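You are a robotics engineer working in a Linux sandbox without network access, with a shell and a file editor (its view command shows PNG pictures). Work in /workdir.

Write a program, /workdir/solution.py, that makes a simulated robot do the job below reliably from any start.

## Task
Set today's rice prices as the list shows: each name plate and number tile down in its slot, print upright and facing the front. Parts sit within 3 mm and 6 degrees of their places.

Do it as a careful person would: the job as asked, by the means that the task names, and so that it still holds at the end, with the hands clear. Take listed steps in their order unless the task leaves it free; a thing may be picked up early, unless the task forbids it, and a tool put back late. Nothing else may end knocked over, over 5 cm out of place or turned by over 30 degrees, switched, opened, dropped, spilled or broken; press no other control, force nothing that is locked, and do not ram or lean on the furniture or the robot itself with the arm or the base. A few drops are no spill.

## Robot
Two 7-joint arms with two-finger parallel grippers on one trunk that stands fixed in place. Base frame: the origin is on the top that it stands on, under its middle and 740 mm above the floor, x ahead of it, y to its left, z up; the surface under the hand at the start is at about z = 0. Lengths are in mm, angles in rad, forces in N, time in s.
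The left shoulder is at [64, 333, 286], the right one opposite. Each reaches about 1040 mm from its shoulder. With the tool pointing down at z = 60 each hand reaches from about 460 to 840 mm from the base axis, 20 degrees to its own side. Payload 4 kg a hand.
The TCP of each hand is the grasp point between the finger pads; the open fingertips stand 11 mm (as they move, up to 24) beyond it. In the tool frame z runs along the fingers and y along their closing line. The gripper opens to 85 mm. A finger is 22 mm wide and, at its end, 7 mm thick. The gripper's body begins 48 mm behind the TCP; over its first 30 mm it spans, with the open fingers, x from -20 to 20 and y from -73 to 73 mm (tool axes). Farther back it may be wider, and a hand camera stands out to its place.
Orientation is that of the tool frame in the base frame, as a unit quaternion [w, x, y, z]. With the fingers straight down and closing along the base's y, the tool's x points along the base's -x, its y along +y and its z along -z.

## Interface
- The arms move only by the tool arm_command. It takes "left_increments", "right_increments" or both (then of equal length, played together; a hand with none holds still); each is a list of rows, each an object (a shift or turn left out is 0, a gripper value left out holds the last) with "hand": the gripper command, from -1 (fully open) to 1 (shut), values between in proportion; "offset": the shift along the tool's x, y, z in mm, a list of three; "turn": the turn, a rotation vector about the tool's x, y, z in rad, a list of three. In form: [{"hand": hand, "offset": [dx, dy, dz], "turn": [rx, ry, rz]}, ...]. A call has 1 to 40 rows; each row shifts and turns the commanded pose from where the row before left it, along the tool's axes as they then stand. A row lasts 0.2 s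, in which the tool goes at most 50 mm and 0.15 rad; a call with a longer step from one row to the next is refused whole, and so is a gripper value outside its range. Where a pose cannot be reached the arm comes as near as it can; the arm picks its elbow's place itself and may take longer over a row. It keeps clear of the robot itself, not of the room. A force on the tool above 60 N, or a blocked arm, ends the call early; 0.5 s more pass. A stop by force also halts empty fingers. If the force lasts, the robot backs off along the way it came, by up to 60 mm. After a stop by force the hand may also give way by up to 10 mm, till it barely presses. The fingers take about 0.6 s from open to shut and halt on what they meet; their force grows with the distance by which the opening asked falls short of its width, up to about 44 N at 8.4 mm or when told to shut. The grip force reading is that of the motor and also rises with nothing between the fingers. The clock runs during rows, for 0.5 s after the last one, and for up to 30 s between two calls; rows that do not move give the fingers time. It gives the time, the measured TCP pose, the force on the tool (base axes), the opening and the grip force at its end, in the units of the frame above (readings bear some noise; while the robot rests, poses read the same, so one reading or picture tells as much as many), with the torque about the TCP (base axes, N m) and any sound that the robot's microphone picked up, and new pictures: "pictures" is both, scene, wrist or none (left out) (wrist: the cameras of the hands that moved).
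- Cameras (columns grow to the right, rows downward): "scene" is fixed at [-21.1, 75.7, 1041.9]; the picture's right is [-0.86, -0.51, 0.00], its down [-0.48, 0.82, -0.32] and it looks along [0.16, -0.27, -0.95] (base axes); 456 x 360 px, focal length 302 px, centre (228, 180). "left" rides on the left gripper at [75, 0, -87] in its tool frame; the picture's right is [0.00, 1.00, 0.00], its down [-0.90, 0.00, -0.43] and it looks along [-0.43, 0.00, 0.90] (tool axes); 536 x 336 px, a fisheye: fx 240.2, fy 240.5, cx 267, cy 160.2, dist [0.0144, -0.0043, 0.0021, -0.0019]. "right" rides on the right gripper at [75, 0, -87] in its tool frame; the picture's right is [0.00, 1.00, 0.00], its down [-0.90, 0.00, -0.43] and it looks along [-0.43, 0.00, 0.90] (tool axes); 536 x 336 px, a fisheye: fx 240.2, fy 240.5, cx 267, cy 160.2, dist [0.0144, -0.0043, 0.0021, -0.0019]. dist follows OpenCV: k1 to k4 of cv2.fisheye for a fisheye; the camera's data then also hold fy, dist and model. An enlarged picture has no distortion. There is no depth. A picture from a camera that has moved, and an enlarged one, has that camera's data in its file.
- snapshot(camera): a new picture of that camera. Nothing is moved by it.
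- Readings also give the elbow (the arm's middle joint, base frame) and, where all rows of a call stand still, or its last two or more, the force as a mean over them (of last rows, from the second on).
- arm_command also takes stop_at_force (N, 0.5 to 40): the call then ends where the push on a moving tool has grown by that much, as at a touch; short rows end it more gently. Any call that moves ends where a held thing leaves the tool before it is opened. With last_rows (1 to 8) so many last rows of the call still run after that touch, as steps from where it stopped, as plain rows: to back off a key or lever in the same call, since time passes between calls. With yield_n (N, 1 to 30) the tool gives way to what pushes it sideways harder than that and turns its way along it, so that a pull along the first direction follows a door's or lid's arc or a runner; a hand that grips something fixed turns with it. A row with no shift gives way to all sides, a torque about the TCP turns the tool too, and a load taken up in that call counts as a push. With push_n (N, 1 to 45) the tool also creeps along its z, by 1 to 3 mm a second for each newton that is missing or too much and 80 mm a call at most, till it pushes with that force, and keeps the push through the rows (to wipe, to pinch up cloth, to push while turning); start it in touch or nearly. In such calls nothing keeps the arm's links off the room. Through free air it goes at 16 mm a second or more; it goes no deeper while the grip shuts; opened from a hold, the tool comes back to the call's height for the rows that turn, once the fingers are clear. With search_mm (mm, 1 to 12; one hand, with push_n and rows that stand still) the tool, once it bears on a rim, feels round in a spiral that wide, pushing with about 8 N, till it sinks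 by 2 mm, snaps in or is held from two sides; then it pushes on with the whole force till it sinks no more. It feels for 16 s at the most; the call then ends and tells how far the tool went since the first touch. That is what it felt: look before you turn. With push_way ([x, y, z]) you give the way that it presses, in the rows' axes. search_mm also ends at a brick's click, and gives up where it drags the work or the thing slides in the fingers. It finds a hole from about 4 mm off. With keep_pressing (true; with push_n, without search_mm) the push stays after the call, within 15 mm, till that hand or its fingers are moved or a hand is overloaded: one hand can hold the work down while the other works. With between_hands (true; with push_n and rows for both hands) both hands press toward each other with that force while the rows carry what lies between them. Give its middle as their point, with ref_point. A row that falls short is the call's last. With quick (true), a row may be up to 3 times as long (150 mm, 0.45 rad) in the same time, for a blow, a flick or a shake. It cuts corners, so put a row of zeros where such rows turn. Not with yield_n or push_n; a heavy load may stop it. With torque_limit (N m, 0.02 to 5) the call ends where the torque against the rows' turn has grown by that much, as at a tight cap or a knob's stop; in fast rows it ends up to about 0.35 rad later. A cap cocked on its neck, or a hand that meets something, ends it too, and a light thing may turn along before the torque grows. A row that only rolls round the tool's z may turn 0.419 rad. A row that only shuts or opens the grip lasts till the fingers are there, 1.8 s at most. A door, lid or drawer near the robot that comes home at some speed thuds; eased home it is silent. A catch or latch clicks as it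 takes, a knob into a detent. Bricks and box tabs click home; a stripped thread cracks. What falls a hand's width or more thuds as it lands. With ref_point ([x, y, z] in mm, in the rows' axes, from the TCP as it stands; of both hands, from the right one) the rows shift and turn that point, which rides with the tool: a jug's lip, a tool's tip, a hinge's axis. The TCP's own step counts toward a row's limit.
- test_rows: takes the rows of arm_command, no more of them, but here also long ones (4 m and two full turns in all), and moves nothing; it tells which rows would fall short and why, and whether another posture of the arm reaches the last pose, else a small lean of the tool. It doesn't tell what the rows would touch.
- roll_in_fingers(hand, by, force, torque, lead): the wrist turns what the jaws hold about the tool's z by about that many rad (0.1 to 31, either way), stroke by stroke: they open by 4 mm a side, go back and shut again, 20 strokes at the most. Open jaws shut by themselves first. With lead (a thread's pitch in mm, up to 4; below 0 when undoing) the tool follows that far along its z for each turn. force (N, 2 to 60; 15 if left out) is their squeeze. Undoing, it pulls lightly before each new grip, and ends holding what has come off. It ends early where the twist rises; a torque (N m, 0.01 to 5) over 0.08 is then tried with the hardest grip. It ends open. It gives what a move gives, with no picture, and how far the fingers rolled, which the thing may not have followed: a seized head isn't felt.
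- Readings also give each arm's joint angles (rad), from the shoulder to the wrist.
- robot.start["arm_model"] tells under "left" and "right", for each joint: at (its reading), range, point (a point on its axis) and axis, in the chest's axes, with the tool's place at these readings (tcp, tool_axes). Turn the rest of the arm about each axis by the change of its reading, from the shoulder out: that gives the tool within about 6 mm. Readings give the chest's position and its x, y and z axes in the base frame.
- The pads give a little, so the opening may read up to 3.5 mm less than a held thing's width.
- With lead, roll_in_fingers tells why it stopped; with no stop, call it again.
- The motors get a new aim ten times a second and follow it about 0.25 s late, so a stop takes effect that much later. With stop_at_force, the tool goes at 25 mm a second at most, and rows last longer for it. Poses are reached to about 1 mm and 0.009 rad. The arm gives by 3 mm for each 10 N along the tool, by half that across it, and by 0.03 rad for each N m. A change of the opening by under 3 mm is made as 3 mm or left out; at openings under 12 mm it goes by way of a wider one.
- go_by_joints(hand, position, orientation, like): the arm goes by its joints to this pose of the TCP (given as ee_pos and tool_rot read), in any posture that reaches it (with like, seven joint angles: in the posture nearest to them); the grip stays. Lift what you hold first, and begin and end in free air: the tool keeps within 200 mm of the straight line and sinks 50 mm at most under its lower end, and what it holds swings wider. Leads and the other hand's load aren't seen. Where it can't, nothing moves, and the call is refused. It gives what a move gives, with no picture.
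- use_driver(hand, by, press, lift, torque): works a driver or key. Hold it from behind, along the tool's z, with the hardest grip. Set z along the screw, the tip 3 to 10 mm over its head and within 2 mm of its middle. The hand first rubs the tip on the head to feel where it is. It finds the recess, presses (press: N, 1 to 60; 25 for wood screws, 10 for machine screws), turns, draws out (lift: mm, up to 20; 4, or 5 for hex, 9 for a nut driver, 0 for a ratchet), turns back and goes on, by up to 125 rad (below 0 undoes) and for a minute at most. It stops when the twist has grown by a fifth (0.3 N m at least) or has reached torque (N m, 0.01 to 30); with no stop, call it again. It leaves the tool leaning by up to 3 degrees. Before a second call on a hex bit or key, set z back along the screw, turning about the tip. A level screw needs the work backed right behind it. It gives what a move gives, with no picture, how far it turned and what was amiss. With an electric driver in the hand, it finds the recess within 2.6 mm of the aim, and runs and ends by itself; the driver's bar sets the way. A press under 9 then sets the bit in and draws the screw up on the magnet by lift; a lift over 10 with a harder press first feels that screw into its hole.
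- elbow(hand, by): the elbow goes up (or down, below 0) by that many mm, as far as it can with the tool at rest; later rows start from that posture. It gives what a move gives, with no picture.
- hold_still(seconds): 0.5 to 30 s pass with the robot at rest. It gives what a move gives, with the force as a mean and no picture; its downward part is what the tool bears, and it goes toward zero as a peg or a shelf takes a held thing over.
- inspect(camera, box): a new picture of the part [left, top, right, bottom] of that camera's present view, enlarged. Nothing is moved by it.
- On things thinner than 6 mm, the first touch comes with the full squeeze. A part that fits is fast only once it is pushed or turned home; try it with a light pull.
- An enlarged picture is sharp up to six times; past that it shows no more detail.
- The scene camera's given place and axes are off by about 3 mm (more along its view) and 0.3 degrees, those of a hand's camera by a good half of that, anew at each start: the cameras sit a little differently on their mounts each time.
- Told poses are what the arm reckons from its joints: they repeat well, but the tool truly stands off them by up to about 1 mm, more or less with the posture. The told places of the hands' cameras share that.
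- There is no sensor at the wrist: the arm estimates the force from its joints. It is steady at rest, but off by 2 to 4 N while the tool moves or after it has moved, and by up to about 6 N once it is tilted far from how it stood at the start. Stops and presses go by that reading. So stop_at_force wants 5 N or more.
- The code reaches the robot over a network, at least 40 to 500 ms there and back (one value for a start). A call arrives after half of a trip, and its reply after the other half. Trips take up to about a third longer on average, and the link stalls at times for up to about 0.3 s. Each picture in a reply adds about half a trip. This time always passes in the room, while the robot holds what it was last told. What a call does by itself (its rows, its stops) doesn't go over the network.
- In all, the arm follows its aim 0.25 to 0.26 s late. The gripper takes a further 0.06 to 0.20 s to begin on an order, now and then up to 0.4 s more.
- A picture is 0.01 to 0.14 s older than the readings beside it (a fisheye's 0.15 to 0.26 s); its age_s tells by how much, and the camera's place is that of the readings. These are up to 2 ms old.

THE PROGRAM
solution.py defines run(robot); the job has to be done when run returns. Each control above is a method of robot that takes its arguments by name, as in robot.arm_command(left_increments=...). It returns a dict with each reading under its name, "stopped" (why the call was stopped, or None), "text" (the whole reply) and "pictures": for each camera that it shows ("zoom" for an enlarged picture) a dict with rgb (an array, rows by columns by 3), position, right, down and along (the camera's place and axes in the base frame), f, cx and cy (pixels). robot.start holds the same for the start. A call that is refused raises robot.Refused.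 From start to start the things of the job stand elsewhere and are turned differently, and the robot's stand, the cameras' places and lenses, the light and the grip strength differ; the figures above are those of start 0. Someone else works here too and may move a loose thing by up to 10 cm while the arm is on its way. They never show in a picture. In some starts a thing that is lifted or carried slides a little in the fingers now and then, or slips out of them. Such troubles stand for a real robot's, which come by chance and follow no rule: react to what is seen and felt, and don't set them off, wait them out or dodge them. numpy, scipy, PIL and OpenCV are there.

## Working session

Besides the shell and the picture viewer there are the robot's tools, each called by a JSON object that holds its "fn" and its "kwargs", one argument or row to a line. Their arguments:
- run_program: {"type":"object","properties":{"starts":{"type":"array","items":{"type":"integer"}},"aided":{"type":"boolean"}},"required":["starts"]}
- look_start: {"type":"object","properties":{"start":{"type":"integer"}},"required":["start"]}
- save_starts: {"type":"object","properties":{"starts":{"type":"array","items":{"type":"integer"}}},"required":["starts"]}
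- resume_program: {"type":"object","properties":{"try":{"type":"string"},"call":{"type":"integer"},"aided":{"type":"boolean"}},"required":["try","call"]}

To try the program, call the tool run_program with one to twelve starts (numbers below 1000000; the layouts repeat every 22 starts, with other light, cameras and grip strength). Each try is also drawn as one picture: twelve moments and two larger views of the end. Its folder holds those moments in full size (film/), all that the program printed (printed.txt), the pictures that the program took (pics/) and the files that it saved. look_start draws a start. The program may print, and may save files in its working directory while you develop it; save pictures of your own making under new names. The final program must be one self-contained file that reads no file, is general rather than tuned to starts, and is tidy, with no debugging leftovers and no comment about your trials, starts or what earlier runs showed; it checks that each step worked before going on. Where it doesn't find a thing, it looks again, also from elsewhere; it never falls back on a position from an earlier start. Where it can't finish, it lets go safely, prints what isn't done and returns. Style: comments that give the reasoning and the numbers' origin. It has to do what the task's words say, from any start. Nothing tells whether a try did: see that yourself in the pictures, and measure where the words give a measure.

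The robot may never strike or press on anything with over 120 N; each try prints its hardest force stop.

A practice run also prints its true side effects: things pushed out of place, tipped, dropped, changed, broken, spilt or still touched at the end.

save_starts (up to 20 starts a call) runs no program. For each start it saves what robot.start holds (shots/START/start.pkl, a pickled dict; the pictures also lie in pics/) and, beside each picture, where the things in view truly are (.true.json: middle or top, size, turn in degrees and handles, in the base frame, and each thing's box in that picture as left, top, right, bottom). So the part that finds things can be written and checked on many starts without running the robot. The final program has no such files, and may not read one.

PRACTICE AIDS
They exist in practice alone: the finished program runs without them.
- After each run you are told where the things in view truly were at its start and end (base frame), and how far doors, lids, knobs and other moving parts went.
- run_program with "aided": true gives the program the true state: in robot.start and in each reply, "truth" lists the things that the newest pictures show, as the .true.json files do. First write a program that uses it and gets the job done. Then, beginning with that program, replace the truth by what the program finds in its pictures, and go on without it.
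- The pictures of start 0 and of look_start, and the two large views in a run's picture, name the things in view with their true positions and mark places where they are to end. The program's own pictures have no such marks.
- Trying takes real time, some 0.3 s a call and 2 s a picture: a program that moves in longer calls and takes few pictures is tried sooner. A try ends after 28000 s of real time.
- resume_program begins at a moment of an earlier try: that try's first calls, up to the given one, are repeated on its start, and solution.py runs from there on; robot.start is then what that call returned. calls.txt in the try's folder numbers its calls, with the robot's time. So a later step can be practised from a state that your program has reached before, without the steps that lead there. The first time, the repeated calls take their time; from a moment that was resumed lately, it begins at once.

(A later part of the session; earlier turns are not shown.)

```bash
cd /workdir && cat src/i_plan.py src/g_grips.py
```

```text
# ---------------------------------------------------------------------------- planning
LIFT = 80.0    # a piece lifted by this has its foot 24 above its neighbours' tops


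def waiting(tool):
    """The tool drawn back along its fingers and LIFT higher. The camera's axis crosses the tool's
    70 ahead of the TCP, so from here it sees the place well."""
    far = backed(tool, LIFT / max(-tool[2, 2], 0.6))
    return raised(far, tool[2, 3] + LIFT - far[2, 3])


class Choice:
    """A way to do a step: with this hand and grip, from this waiting posture, at this socket if any,
    and with so much play between fingers and piece."""

    def __init__(self, cost=np.inf, hand=None, grip=None, posture=None, socket=None, play=ROOMY):
        self.cost, self.hand, self.grip, self.posture, self.socket, self.play = cost, hand, grip, posture, socket, play

    def __bool__(self):
        return self.hand is not None


class Planner:
    """The ways to bring one piece to one socket, with all else standing as it does now."""

    def __init__(self, world, piece, goal):
        self.world, self.piece, self.kind, self.goal = world, piece, piece.kind, goal
        self.boxes = world.boxes(but=piece)
        self.rooms = {hand: world.planning_room(hand) for hand in HANDS}
        self.known = {}

    def access(self, hand, frame, grip, play=ROOMY):
        """The waiting postures from which the hand can work on the piece in this pose, and their costs."""
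        key, shut = (hand, (frame @ grip).tobytes()), pinched(self.kind, grip)
            self.known[key] = self.find_access(hand, frame @ grip, shut, shut + play)

    def find_access(self, hand, tool, shut, wide, rises=(0, 25, 60)):
        arm, room, nothing = self.world.arms[hand], self.rooms[hand], (np.zeros((0, 7)), np.zeros(0))
        # The hand comes from above, since unknown things may stand beside it.
        if tool[2, 2] > -0.4 or apply(tool, hand_shell(shut))[:, 2].min() < 0:
            return nothing
        down = arm.postures(tool)
        if not len(down):
            return nothing
        costs, free, good = arm.strain(down), room.clearance(down), np.ones(len(down), bool)
        for target in (raised(tool, LIFT), waiting(tool)):
            joints, there = arm.follow(down, target)
            good &= there & (arm.margin(joints) > 0.03) & (np.abs(joints - down).max(1) < 0.9)
            costs, free = np.maximum(costs, arm.strain(joints)), np.minimum(free, room.clearance(joints))
        good &= free > 4
        if not good.any():
            return nothing
        spare = hand_gap(tool, wide, self.boxes, (0, 12, 35, 70))
        if spare < 0.3 or min(hand_gap(raised(tool, up), shut, self.boxes, [0]) for up in rises) < 0:
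            return nothing
        return joints[good], costs[good] + 12 / free[good] + 3 * ramp(spare, 5, 0) + 4 * (1 + tool[2, 2])

    def at_socket(self, hand, socket, grip):
        return self.access(hand, self.world.seat(socket), grip)

    def is_free(self, socket):
        """Nothing is in the socket or lies across it."""
        way_in = shell([piece_box(raised(self.world.seat(socket), SOCKET + 2), self.kind)], THICK - 0.5)
        return outside(way_in, self.boxes).min() > 0

    def setting_grips(self):
        """The grips with which the piece can stand upright under the hand."""
        return [(cost, grip) for cost, grip in grips(self.kind) if grip[2, 2] < -0.4 and grip[2, 3] > 0]

    def direct(self, frame, socket):
        """The cheapest way to take the piece from this pose and set it into the socket."""
        best = Choice()
        for (cost, grip), hand in itertools.product(self.setting_grips(), HANDS):
            cost += 0.6 * (hand in self.world.parked) + self.failures(frame @ grip)
            if cost + 0.8 > best.cost:    # no posture costs less than 0.4
                continue
            takes, take_costs = self.access(hand, frame, grip)
            puts, put_costs = self.at_socket(hand, socket, grip) if len(takes) else (takes, None)
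            if len(puts):
                costs = cost + take_costs + (put_costs + 0.7 * np.abs(takes[:, None] - puts).max(2)).min(1)
                if costs.min() < best.cost:
                    best = Choice(costs.min(), hand, grip, takes[costs.argmin()])
        return best

    def failures(self, tool):
        return sum(4 for failed in self.piece.failed if close_to(failed, tool, 12, 0.3))

    def free_sockets(self):
        """The goal and the piece's home first, then the others of its kind from near to far."""
        sockets = [socket for socket, (kind, _) in SOCKETS.items() if kind == self.kind and self.is_free(socket)]
        return sorted(sockets, key=lambda socket: (socket != self.piece.home) *
                      gap(self.world.seat(socket), self.world.seat(self.goal))[0])

    def relays(self):
        """The free sockets from which a fresh grip can take the piece to the goal, with that step's cost."""
        steps = {socket: self.direct(self.world.seat(socket), self.goal) for socket in self.free_sockets()
                 if socket != self.goal}
        return {socket: steps[socket].cost for socket in sorted(steps, key=lambda s: steps[s].cost) if steps[socket]}

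    def outlet(self, hand, grip):
        return self.setting(hand, grip, [self.goal]) or self.setting(hand, grip, self.relays)

    def setting(self, hand, grip, sockets):
        """The way into the first of the sockets that this hand gets to with this grip."""
        for socket in sockets if grip[2, 3] > 0 else ():
            postures, costs = self.at_socket(hand, socket, grip)
            if len(costs) and self.is_free(socket):
                costs = costs + 0.7 * np.abs(postures - self.world.joints(hand)).max(1)
                return Choice(costs.min(), hand, grip, postures[costs.argmin()], socket)
        return Choice()

    def receiving(self, giver, grip):
        """The grips with which the other hand can take the piece from this one, and then set it down."""
        hand = other_hand(giver)
        for sockets in ([self.goal], self.relays):
            for _, other in self.setting_grips():
                if pinched(self.kind, other) == THICK and self.setting(hand, other, sockets) \
                        and hands_gap(self.kind, grip, other) > 4:
                    yield other

    def taking(self):
        """How to pick the piece up: for the goal, for a relay by another socket, or else in any way from
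        which it gets there. The last ways cost 8 more, as they take several steps."""
        frame, best = self.world.where(self.piece), Choice()
        if len(self.piece.likely_flips()) == 1:
            best = self.direct(frame, self.goal)
            for socket, rest in self.relays.items() if best.cost > 8 else ():
                relayed = self.direct(frame, socket)
                relayed.cost += rest + 2
                best = min(best, relayed, key=lambda option: option.cost)
        if best.cost > 12:
            best = self.indirect(frame, grips(self.kind), ROOMY, best)
        if best.cost > 18:
            best = self.indirect(frame, makeshift_grips(self.kind, frame, self.world.chance), TIGHT, best)
        return best

    def indirect(self, frame, offered, play, best):
        """The cheapest of the offered grips, if it beats best, from which the piece gets to a socket or into
        the other hand, whichever way round its print turns out to be."""
        options = []
        for (cost, grip), hand in itertools.product(offered, HANDS):
            postures, costs = self.access(hand, frame, grip, play)
            if len(costs):
                cost += 8 + costs.min() + self.failures(frame @ grip)
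                options.append(Choice(cost, hand, grip, postures[costs.argmin()], play=play))
        for option in sorted(options, key=lambda option: option.cost)[:25]:
            held = [flip @ option.grip for flip in self.piece.likely_flips()]
            if option.cost < best.cost and all(self.outlet(option.hand, grip) or any(
                    True for _ in self.receiving(option.hand, grip)) for grip in held):
                return option
        return best

    def shifts(self, frame):
        """Level shifts, the best first, along which the piece at most rubs on things and which gain it room.
        With 50 all round any grip fits."""
        posts = [block(pose((*arm.column[0, :2], 0)), (170, 170, 300)) for arm in self.world.arms.values()]
        posts.append(block(pose(), (170, 170, 300)))    # the hand needs more room at the arms' and the mast's feet
        box = piece_box(frame, self.kind)
        core, outline = shell(grown([box], -2.5), 7), shell([box], 15)
        rubbing = min(outside(core, self.boxes).min() - 0.5, 0)
        low, high = self.world.bounds()

        def room(shift):
            return np.minimum(outside(outline + shift, self.boxes + posts), 50).mean()

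        gains = []
        for bearing in range(0, 360, 10):
            for length in range(5, 181, 5):
                shift = length * direction(bearing, 0)
                x, y = (frame[:3, 3] + shift)[:2]
                if outside(core + shift, self.boxes).min() < rubbing or not (60 < x < high[0] and low[1] + 90 < y < high[1] - 90):
                    break
                if length % 30 == 0:
                    gains.append((room(shift) - room(0) - length / 25, shift))
        return [shift for gain, shift in sorted(gains, key=lambda option: -option[0]) if gain > 2]

    def dragging(self):
        """How the shut fingertips can press on top of the piece and drag it: a choice and a shift."""
        frame, chance = self.world.where(self.piece), self.world.chance
        points, normals, _ = skin(self.kind, 7)
        normals = unit(normals) @ frame[:3, :3].T
        tops = np.flatnonzero(normals[:, 2] > 0.65)
        options = []
        for top in chance.choice(tops, 600) if len(tops) else ():
            if len(options) >= 60:
                break
            lean, point = chance.normal(size=3) * (0.45, 0.45, 0), points[top] * np.where(SIZE[self.kind] > THICK, 0.6, 1)
            tool = pose(apply(frame, point), lean) @ pose(turn=(0, 0, chance.uniform(0, 2 * np.pi))) @ pose(turn=(0, np.pi, 0))
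            corner = np.abs(normals[top] @ tool[:3, :2]) @ (11, 7)    # the tips' lowest corner is what touches
            tool = pose(corner * normals[top]) @ backed(tool, fingertip(0))
            for hand in HANDS:
                postures, costs = self.find_access(hand, tool, 0, 0, rises=[0])
                if len(costs):
                    cost = costs.min() + np.linalg.norm(point) / 8
                    options.append(Choice(cost, hand, inverse(frame) @ tool, postures[costs.argmin()]))
        options.sort(key=lambda option: option.cost)
        for shift, option in itertools.product(self.shifts(frame)[:80], options[:15]):
            arm, joints = self.world.arms[option.hand], option.posture[None]
            track = [pose(part * shift) @ frame @ option.grip for part in np.linspace(0, 1, 10)]
            for tool in track + [waiting(track[-1])]:
                joints, there = arm.follow(joints, tool)
                if not (there[0] and arm.margin(joints)[0] > 0.03 and self.rooms[option.hand].clearance(joints)[0] > 4
                        and hand_gap(tool, 0, self.boxes, (0, 30)) > 1):
                    break
            else:
                return option, shift
        return Choice(), None

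    def blocker(self):
        """A socketed neighbour that has to go before the piece can be taken, or None. More and more of
        the nearest are left out of account; the one with which a way opens is needed for sure."""
        outline = shell([piece_box(self.world.where(self.piece), self.kind)], 10)
        neighbours = [other for other in self.world.others(self.piece) if other.socket]
        neighbours.sort(key=lambda other: outside(outline, [piece_box(self.world.where(other), other.kind)]).mean())
        emptier = copy.copy(self.world)
        for other in neighbours[:6]:
            emptier.pieces = [piece for piece in emptier.pieces if piece is not other]
            if Planner(emptier, self.piece, self.goal).taking():
                return other
        return None

    def meeting(self, tool, back):
        """Postures in which the hand that holds the piece offers it, and the other hand waits so far back
        from this pose in the piece's frame. Each arm comes from its own side."""
        world, giver = self.world, self.piece.hand
        taker, tools = other_hand(giver), {giver: self.piece.grip, other_hand(giver): tool}
        wrists = unit(np.array([backed(tools[hand], 200)[:3, 3] for hand in HANDS]))
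        leftward = unit(wrists[0] - wrists[1])
        inward = unit(np.cross(leftward, np.cross(leftward, wrists.sum(0) + 1e-3)))
        own = pose_of_axes((0, 0, 0), inward, leftward, np.cross(inward, leftward))
        # The lower and the nearer the middle, the better; a piece that slips then has less far to fall.
        places = grid((330, 260, 400), (0, -110, 110), (250, 330, 420), (60, 90, 25, -10), (0, -30, 30))
        prices = np.abs(places - places[0]) @ (1 / 200, 1 / 300, 1 / 200, 1 / 100, 1 / 100)
        best = (np.inf, None, None)
        for price, (*at, dip, bearing) in sorted(zip(prices, places.tolist())):
            if price + 3 > best[0]:    # two postures hardly cost less than 3
                break
            frame = pose(at, (0, 0, np.radians(bearing))) @ pose(turn=(0, np.radians(dip), 0)) @ inverse(own)
            if not len(world.arms[taker].postures(frame @ tool)):
                continue
            cost, offer = world.best_posture(giver, [(price, frame @ tools[giver])], self.rooms[giver])
            if cost > best[0] or offer is None:
                continue
            arm, near = world.arms[taker], world.arms[taker].postures(frame @ tool)
            far, there = arm.follow(near, backed(frame @ tool, back))
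            free = np.minimum(world.room(taker, offer, close=True).clearance(near, world.load(taker)),
                              world.room(taker, offer).clearance(far, world.load(taker)) + 10)
            good = there & (arm.margin(far) > 0.05) & (np.abs(far - near).max(1) < 0.9) & (free > 20)
            costs = np.where(good, cost + np.maximum(arm.strain(near), arm.strain(far)) + 30 / np.maximum(free, 20), np.inf)
            if costs.min() < best[0]:
                best = (costs.min(), offer, far[costs.argmin()])
        return best[1:]


# ---------------------------------------------------------------------------- grips
# A grip is the tool's pose in the piece's frame.
PAD = 37.0    # the pads' length; they are 22 wide
# How much wider than the piece the fingers come and go: as much as the next row allows, or where room
# is short, twice the 2 mm by which a place may be off on each side.
ROOMY, TIGHT = 14.0, 8.0


def pinched(kind, grip):
    """The piece's size between the fingers."""
    return SIZE[kind][np.abs(grip[:3, 1]).argmax()]


def gape(kind, grip):
    return pinched(kind, grip) + ROOMY


@functools.cache
def hand_shell(opening):
    """Points on the hand, close enough together that no piece fits between them."""
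    return shell(hand_boxes(opening), THICK - 0.5)


def hand_gap(tool, opening, boxes, backs):
    """The least distance of the hand from the boxes, with the hand drawn back by each of backs."""
    points = apply(tool, np.concatenate([hand_shell(opening) - back * UP for back in backs]))
    near = [box for box in boxes if outside(points[::40], [box]).min() < 40]    # a rough sieve, for speed
    return outside(points, near).min()


@functools.cache
def grips(kind):
    """All ways to pinch a piece, as (cost, grip), the firmest first."""
    size, axes, found = SIZE[kind], np.eye(3), []

    def add(cost, point, closing, way, beyond):
        """The fingers point along way and end so far beyond the point."""
        grip = pose_of_axes(point + (beyond - fingertip(size @ closing)) * way, np.cross(closing, way), closing, way)
        if hand_gap(grip, gape(kind, grip), [piece_box(np.eye(4), kind)], [0]) > 3:
            found.extend((cost, flip @ grip) for flip in FLIPS)

    # By the faces, from the top or from an end. With the pads' middle 14 under the top, the fingertips
    # stay 11 above the socket. A shallow grip serves where there is no room for that.
    for edge, along in ((2, 0), (0, 2)):
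        spare = size[along] / 2 - 14
        for offset, depth, tilt in itertools.product((0, -spare, spare), (14, -2), np.radians(np.arange(-60, 61, 10))):
            way = np.sin(tilt) * axes[along] - np.cos(tilt) * axes[edge]
            cost = 0.3 * (edge == 0) + abs(offset) / 20 + 2.5 * (depth < 0) + tilt ** 2
            if depth > 0 or abs(tilt) < 0.6:
                add(cost, (size[edge] / 2 - depth) * axes[edge] + offset * axes[along], axes[1], way, PAD / 2)
    # By the edges, from a face or, leaning more, from an end. On a piece that lies flat the fingertips'
    # lower corner stops 1 above the table.
    for across, along in [(2, 0)] + ([(0, 2)] if size[0] < WIDE else []):
        spare = size[along] / 2 - 14
        for offset, tilt in itertools.product((0, -spare, spare), np.radians(np.arange(-90, 91, 15))):
            way = np.sin(tilt) * axes[along] + np.cos(tilt) * axes[1]
            add(3 + abs(offset) / 40, offset * axes[along], axes[across], way, 12)
            if abs(tilt) < 0.8:
                beyond = (THICK / 2 - 1 - 11 * abs(np.sin(tilt))) / np.cos(tilt)
                add(3.5 + abs(offset) / 40 + 3 * abs(tilt), offset * axes[along], axes[across], way, beyond)
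    return sorted(found, key=lambda option: option[0])


def makeshift_grips(kind, frame, chance):
    """Random grips from above, as (cost, grip), for a piece in a tight place. The pads' tips lie somewhere
    on the sides to be pinched; 70 square mm of a pad, a strip 3 mm deep, is the least that may hold."""
    half, found = SIZE[kind] / 2, []
    pad = grid(np.arange(-10, 11, 2), [0], 0.5 - np.arange(1, PAD + 1))    # from the tip's middle; 2 square mm each
    for closing in np.eye(3)[half < WIDE / 2]:
        down = -frame[2, :3] + chance.normal(size=(400, 3)) * chance.random((400, 1)) * 0.6
        for way, tip in zip(unit(down * (1 - closing)), chance.uniform(-half, half, (400, 3)) * (1 - closing)):
            side = closing * chance.choice((-1, 1))
            grip = pose_of_axes(tip, np.cross(side, way), side, way)
            touching = [point for point in apply(grip, pad) if np.all(np.abs(point) < half)]
            if 2 * len(touching) > 70:
                cost = 3 + 300 / len(touching) + np.linalg.norm(np.mean(touching, axis=0)) / 30
                found.append((cost, backed(grip, fingertip(2 * half @ closing))))
    return [(cost, grip) for cost, grip in found
            if hand_gap(grip, pinched(kind, grip) + TIGHT, [piece_box(np.eye(4), kind)], [0]) > 2]


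def hands_gap(kind, one, other):
    """How near two hands come while each, open, comes to or leaves the piece that the other holds."""
    return min(hand_gap(moving, gape(kind, moving), placed(holding, hand_boxes(pinched(kind, holding))), (0, 20, 50))
               for moving, holding in ((one, other), (other, one)))
```

```bash
cd /workdir && cat src/h_world.py src/f_body.py
```

```text
# ---------------------------------------------------------------------------- what stands where
AIM = pose(turn=(-np.radians(12), 0, 0))    # the fingers fill a picture's lower part, so a target belongs above its middle


class Piece:
    """A plate or tile. It is in a socket, or in a hand, or else at frame: exactly, or if lost, roughly."""

    def __init__(self, kind, socket):
        self.kind, self.home, self.socket = kind, socket, socket
        self.hand = self.grip = self.frame = None
        self.lost = self.shaky = False               # shaky: the grip has to be measured
        self.against = np.array([0.0, 99, 99, 99])   # the evidence against each of the FLIPS
        self.tone = self.density = None
        self.failed = []                             # tool poses in which it could not be taken

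    def __str__(self):
        return f"{self.kind} from seat {self.home[1] + 1}"

    def rest(self, frame, socket=None, lost=False):
        self.frame, self.socket, self.lost = frame, socket, lost
        self.hand, self.grip, self.shaky = None, None, False

    def doubt(self, frame, grip):
        """It could not be taken in this pose with this grip, so it has to be looked at again."""
        self.failed.append(frame @ grip)
        if self.hand:
            self.shaky = True
        else:
            self.rest(frame, lost=True)

    def likely_flips(self):
        """Those that no more than five rows of print speak against, beyond the best."""
        return [flip for flip, against in zip(FLIPS, self.against) if against <= self.against.min() + 5]

    def learn(self, against):
        """Add evidence on the print, and turn the piece's frame to the best of the FLIPS."""
        best = (self.against + against).argmin()
        self.against = (self.against + against)[np.arange(4) ^ best]    # the half turns combine like bits
        if self.hand:
            self.grip = FLIPS[best] @ self.grip
        else:
            self.frame = self.frame @ FLIPS[best]


class World(Body):
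    """The places of all things, and how the arms get about among them."""

    def __init__(self, robot):
        super().__init__(robot)
        self.frames, self.chance = {}, np.random.default_rng(0)
        self.pieces = [Piece(kind, socket) for socket, (kind, _) in SOCKETS.items() if socket[0] != "board"]
        self.parked, self.blocked = set(), {hand: [] for hand in HANDS}

    def call(self, control, **arguments):
        """Every reply is checked for a piece that has left the fingers, which then close in on nothing."""
        reply = super().call(control, **arguments)
        for piece in self.pieces:
            if piece.hand and "left the tool" in (reply["stopped"] or ""):
                super().call("hold_still", seconds=1.0)
                piece.shaky = True
            if piece.hand and not self.holds(piece.hand, piece.kind, piece.grip):
                piece.rest(self.where(piece), lost=True)
                raise Trouble("it slipped out of the fingers")
            if piece.hand and "left the tool" in (reply["stopped"] or ""):
                raise Trouble("it slid in the fingers")
        return reply

    def holds(self, hand, kind, grip):
        return -4 < self.opening(hand) - pinched(kind, grip) < 4    # the pads give by up to 3.5

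    def seat(self, socket):
        return self.frames[socket[0]] @ SOCKETS[socket][1]

    def where(self, piece):
        if piece.hand:
            return self.tool(piece.hand) @ inverse(piece.grip)
        return self.seat(piece.socket) if piece.socket else piece.frame

    def thing(self, owner):
        filled = [piece.socket[1] for piece in self.pieces if piece.socket and piece.socket[0] == owner]
        if owner in BASES:
            return holder_thing(owner, filled)
        return board_thing(filled) if owner == "board" else list_thing()

    def others(self, but):
        """The pieces whose places are known, but for this one or those that this owner has."""
        return [piece for piece in self.pieces if piece is not but and not piece.lost
                and (not piece.socket or piece.socket[0] in self.frames.keys() - {but})]

    def boxes(self, but=None):
        bodies = [box for owner, frame in self.frames.items() if owner != but for box in placed(frame, BODIES[owner])]
        return bodies + [piece_box(self.where(piece), piece.kind) for piece in self.others(but)]

    def held(self, hand):
        return next((piece for piece in self.pieces if piece.hand == hand), None)

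    def load(self, hand):
        """Balls in the tool frame that cover the fingers and what they hold."""
        balls, piece = finger_balls(self.opening(hand)), self.held(hand)
        if not piece:
            return balls
        half = SIZE[piece.kind] / 2 - 10
        middles = grid(np.linspace(-half[0], half[0], int(half[0] / 10) + 1), [0], (-half[2], half[2]))
        return np.r_[balls, np.c_[apply(inverse(piece.grip), middles), np.full(len(middles), 14)]]

    def bounds(self):
        """The corners of the space to work in. Walls may stand beyond the table, so the arms stay
        near where they began and near the things, and go no farther ahead than the list."""
        ys = [self.arms[hand].shoulder[1] + side * 170 for hand in HANDS for side in (1, -1)]
        ys += [self.robot.start[f"{hand}_ee_pos"][1] + side * 120 for hand in HANDS for side in (1, -1)]
        ys += [self.frames[kind][1, 3] + side * 340 for kind in BASES if kind in self.frames for side in (1, -1)]
        ys += [piece.frame[1, 3] + side * 110 for piece in self.pieces if piece.frame is not None for side in (1, -1)]
        return np.array([(-300, min(ys)), (self.frames["list"][0, 3] + 100 if "list" in self.frames else 700, max(ys))])

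    def room(self, hand, other_joints=None, close=False):
        """The room that this arm has, with the other arm where it is or in the given posture. close
        leaves out the other hand, which the caller checks by its exact shape."""
        other = other_hand(hand)
        balls = self.arm_balls(other, self.joints(other) if other_joints is None else other_joints,
                               WRIST_BALLS if close else np.r_[HAND_BALLS, self.load(other)])
        boxes = self.boxes(but=self.held(hand) or self.held(other))
        if "list" not in self.frames:    # the list, 345 high, may then be anywhere ahead
            boxes.append(block(pose((700, 0, 0)), (960, 3000, 345)))
        return Room(self.arms[hand], boxes, np.r_[balls, MAST_BALLS], self.bounds(), self.blocked[hand])

    def travel(self, hand, joints):
        """Go to a posture by a free way. An arm that meets something notes the place and goes back."""
        self.parked.discard(hand)
        for before, node in itertools.pairwise(self.room(hand).way(self.joints(hand), joints, self.load(hand))):
            stopped = self.swing(hand, node)
            if stopped:
                self.blocked[hand].append(self.joints(hand))
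                self.swing(hand, before)
                raise Trouble(f"the {hand} arm was {stopped}")
        self.call("hold_still", seconds=0.5)    # a picture may be 0.26 s older than its readings

    def best_posture(self, hand, choices, room):
        """Of the choices (cost, tool pose), the posture that is free, easy and near, as (cost, posture)."""
        arm, best = self.arms[hand], (np.inf, None)
        for cost, tool in sorted(choices, key=lambda choice: choice[0]):
            joints = arm.postures(tool) if cost < best[0] else []
            if len(joints):
                free = room.clearance(joints, self.load(hand))
                costs = cost + arm.strain(joints) + 0.3 * np.abs(joints - self.joints(hand)).max(1)
                costs += np.where(free > 25, 30 / np.maximum(free, 25), np.inf)
                if costs.min() < best[0]:
                    best = (costs.min(), joints[costs.argmin()])
        return best

    def park_posture(self, hand):
        """High up and out to the arm's own side, where the other arm never has to go."""
        if hand in self.parked:
            return self.joints(hand)
        at = self.arms[hand].shoulder + (250, 280 if hand == "left" else -280, 130)
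        at[1] = np.clip(at[1], *(self.bounds()[:, 1] + (130, -130)))
        choices = [(back / 40, pose(at - (back, 0, 0), (0, 0, roll)) @ pose(turn=(0, np.pi, 0)))
                   for back in (0, 80) for roll in np.arange(8) * np.pi / 4]
        room = Room(self.arms[hand], self.boxes(but=self.held(hand)), MAST_BALLS, self.bounds(), self.blocked[hand])
        joints = self.best_posture(hand, choices, room)[1]
        return self.joints(hand) if joints is None else joints

    def park(self, hand):
        if hand not in self.parked:
            self.travel(hand, self.park_posture(hand))
            self.parked.add(hand)

    def go(self, hand, joints):
        """Travel with the other arm parked. If this arm is in that one's way, it makes room first."""
        try:
            self.park(other_hand(hand))
        except NoWay:
            self.park(hand)
            self.park(other_hand(hand))
        self.travel(hand, joints)

    def planning_room(self, hand):
        return self.room(hand, self.park_posture(other_hand(hand)))

    def camera_poses(self, hand, target, way, distance, rolls):
        """Tool poses from which the camera looks at the target along way; rolls are the bearings of the
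        picture's right, in degrees."""
        rights = [direction(roll, 0) for roll in rolls]
        rights = [unit(right - (right @ way) * way) for right in rights if abs(right @ way) < 0.9]
        return [pose_of_axes(target - distance * way, right, np.cross(way, right), way) @ AIM @ inverse(self.eye[hand])
                for right in rights]

    def views(self, target, distance, ways, hands=HANDS, rolls=range(0, 360, 45), apart=20):
        """Bring a camera to look at the target, again and again, and yield its hand each time. ways are
        (cost, direction); each view is so many degrees apart from those before it."""
        while True:
            options = []
            for hand in hands:
                choices = [(cost, tool) for cost, way in ways
                           for tool in self.camera_poses(hand, target, way, distance, rolls)]
                cost, joints = self.best_posture(hand, choices, self.planning_room(hand))
                options.append((cost + (hand in self.parked), hand, joints))
            _, hand, joints = min(options, key=lambda option: option[0])
            if joints is None:
                return
            used = unit(target - (self.arms[hand].tool_at(joints) @ self.eye[hand])[:3, 3])
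            ways = [(cost, way) for cost, way in ways if way @ used < np.cos(np.radians(apart))]
            try:
                self.go(hand, joints)
            except NoWay:
                continue
            yield hand


# ---------------------------------------------------------------------------- the robot's controls
def other_hand(hand):
    return HANDS[1 - HANDS.index(hand)]


class Body:
    """The robot's moves and cameras, and its newest readings."""

    def __init__(self, robot):
        self.robot, self.reading = robot, dict(robot.start)
        self.arms = {hand: Arm(hand, robot.start) for hand in HANDS}
        self.mount, self.cast = dict.fromkeys(CAMERAS, np.eye(4)), dict.fromkeys(CAMERAS, 0.0)
        self.lens = {hand: Picture(robot.start["pictures"][hand]) for hand in HANDS}
        self.eye = {hand: inverse(self.tool(hand)) @ self.lens[hand].told for hand in HANDS}

    def call(self, control, **arguments):
        try:
            reply = getattr(self.robot, control)(**arguments)
        except self.robot.Refused as refusal:
            raise NoWay(str(refusal)) from refusal
        self.reading.update(reply)
        return reply

    def tool(self, hand):
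        turn = Rotation.from_quat(np.roll(self.reading[f"{hand}_tool_rot"], -1))
        return pose(self.reading[f"{hand}_ee_pos"], turn.as_rotvec())

    def down(self, hand):
        """The way down, in the tool's axes."""
        return (-self.tool(hand)[2, :3]).tolist()

    def joints(self, hand):
        return np.array(self.reading[f"{hand}_joint angles"], float)

    def opening(self, hand):
        return min(self.reading[f"{hand}_gripper_width"], WIDE)

    def arm_balls(self, hand, joints, tool_balls):
        middles, radii = self.arms[hand].balls(joints[None], tool_balls)
        return np.r_[np.c_[middles[0], radii], self.arms[hand].column]

    def rows(self, hand, rows, **options):
        return self.call("arm_command", **{f"{hand}_increments": rows}, **options)["stopped"]

    def glide(self, hand, *targets, speed=100.0, rest=0, **options):
        """Go straight from pose to pose, then stand for rest rows. Returns why it stopped, or None."""
        rows, now = [], self.tool(hand)
        for target in targets:
            shift, turn = target[:3, 3] - now[:3, 3], turn_of(inverse(now) @ target)
            count = int(max(np.linalg.norm(shift) / (0.2 * speed), np.linalg.norm(turn) / 0.1)) + 1
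            for k in range(count):
                axes = (now @ pose(turn=turn * k / count))[:3, :3]
                rows.append({"offset": (shift @ axes / count).tolist(), "turn": (turn / count).tolist()})
            now = target
        rows += [{}] * rest
        for first in range(0, len(rows), 40):
            stopped = self.rows(hand, rows[first:first + 40], **options)
            if stopped:
                return stopped
        return None

    def reach(self, hand, *targets, within=4.0):
        """Glide through free air, and make good what the arm misses the last pose by."""
        for _ in range(3):
            stopped = self.glide(hand, *targets, rest=1)
            if stopped:
                raise Trouble(f"the {hand} hand was {stopped}")
            targets = targets[-1:]
            distance, angle = gap(self.tool(hand), targets[0])
            if distance + 50 * angle < within:    # a piece's foot is about 50 from the TCP
                return
        if distance + 50 * angle > within + 1.5:
            raise Trouble(f"the {hand} hand stays {distance:.1f} mm and {angle:.3f} rad off its aim")

    def feel(self, hand, target):
        """Go slowly to the target or till a touch; returns how far short the tool is. 10 N is twice
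        the force reading's drift and half of what it takes to slide a piece in the fingers."""
        self.glide(hand, target, speed=20, stop_at_force=10)
        return gap(self.tool(hand), target)[0]

    def set_opening(self, hand, width):
        if abs(self.opening(hand) - width) > 3:
            self.rows(hand, [{"hand": 1 - 2 * width / WIDE}, {}])

    def swing(self, hand, joints):
        """One move by the joints; returns why it stopped, or None. The control wants the tool near the
        straight line (200 aside, 50 below), so a move that bulges by half of that is made in halves.
        So is one that it refuses, down to steps of 0.1 rad."""
        arm, begin = self.arms[hand], self.joints(hand)
        track = arm.chain(np.linspace(begin, joints, 13))[1][:, :3, 3]
        bulge = np.linalg.norm(track - np.linspace(track[0], track[-1], 13), axis=1).max()
        if bulge < 100 and track[:, 2].min() > track[[0, -1], 2].min() - 25:
            target = arm.tool_at(joints)
            quaternion = np.roll(Rotation.from_matrix(target[:3, :3]).as_quat(), 1)
            try:
                return self.call("go_by_joints", hand=hand, position=target[:3, 3].tolist(),
                                 orientation=quaternion.tolist(), like=joints.tolist())["stopped"]
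            except NoWay as refusal:
                if np.abs(joints - begin).max() < 0.1:
                    return f"refused: {refusal}"
        return self.swing(hand, (begin + joints) / 2) or self.swing(hand, joints)

    def picture(self, camera, data):
        """The picture with the robot's shape, less the camera's own housing. The balls fit loosely
        in places, so they are taken 8 larger."""
        boxes = [box for hand in HANDS for box in placed(self.tool(hand), hand_boxes(self.opening(hand)))
                 if outside(np.array(data["position"]), [box]) > 10]
        balls = np.concatenate([MAST_BALLS] + [self.arm_balls(hand, self.joints(hand), WRIST_BALLS) for hand in HANDS])
        return Picture(data, self.mount[camera], self.cast[camera], boxes, balls + (0, 0, 0, 8))

    def snapshot(self, camera):
        return self.picture(camera, self.call("snapshot", camera=camera)["pictures"][camera])

    def zoom(self, hand, points):
        """An enlarged picture of these points. It is a flat projection, which stretches badly
        beyond about 45 degrees (190 px) from the lens's axis, so the box stays within that."""
        lens = self.lens[hand]
        low, high = np.maximum(lens.centre - 190, 0), np.minimum(lens.centre + 190, lens.size)
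        pixels = np.clip(lens.project(points, self.tool(hand) @ self.eye[hand] @ self.mount[hand]), low, high)
        middle = (pixels.min(0) + pixels.max(0)) / 2
        half = np.maximum(pixels.max(0) - middle + 4, 45)    # 45 makes it six times as large
        box = np.r_[np.maximum(middle - half, 0), np.minimum(middle + half, lens.size)].astype(int).tolist()
        return self.picture(hand, self.call("inspect", camera=hand, box=box)["pictures"]["zoom"])
```

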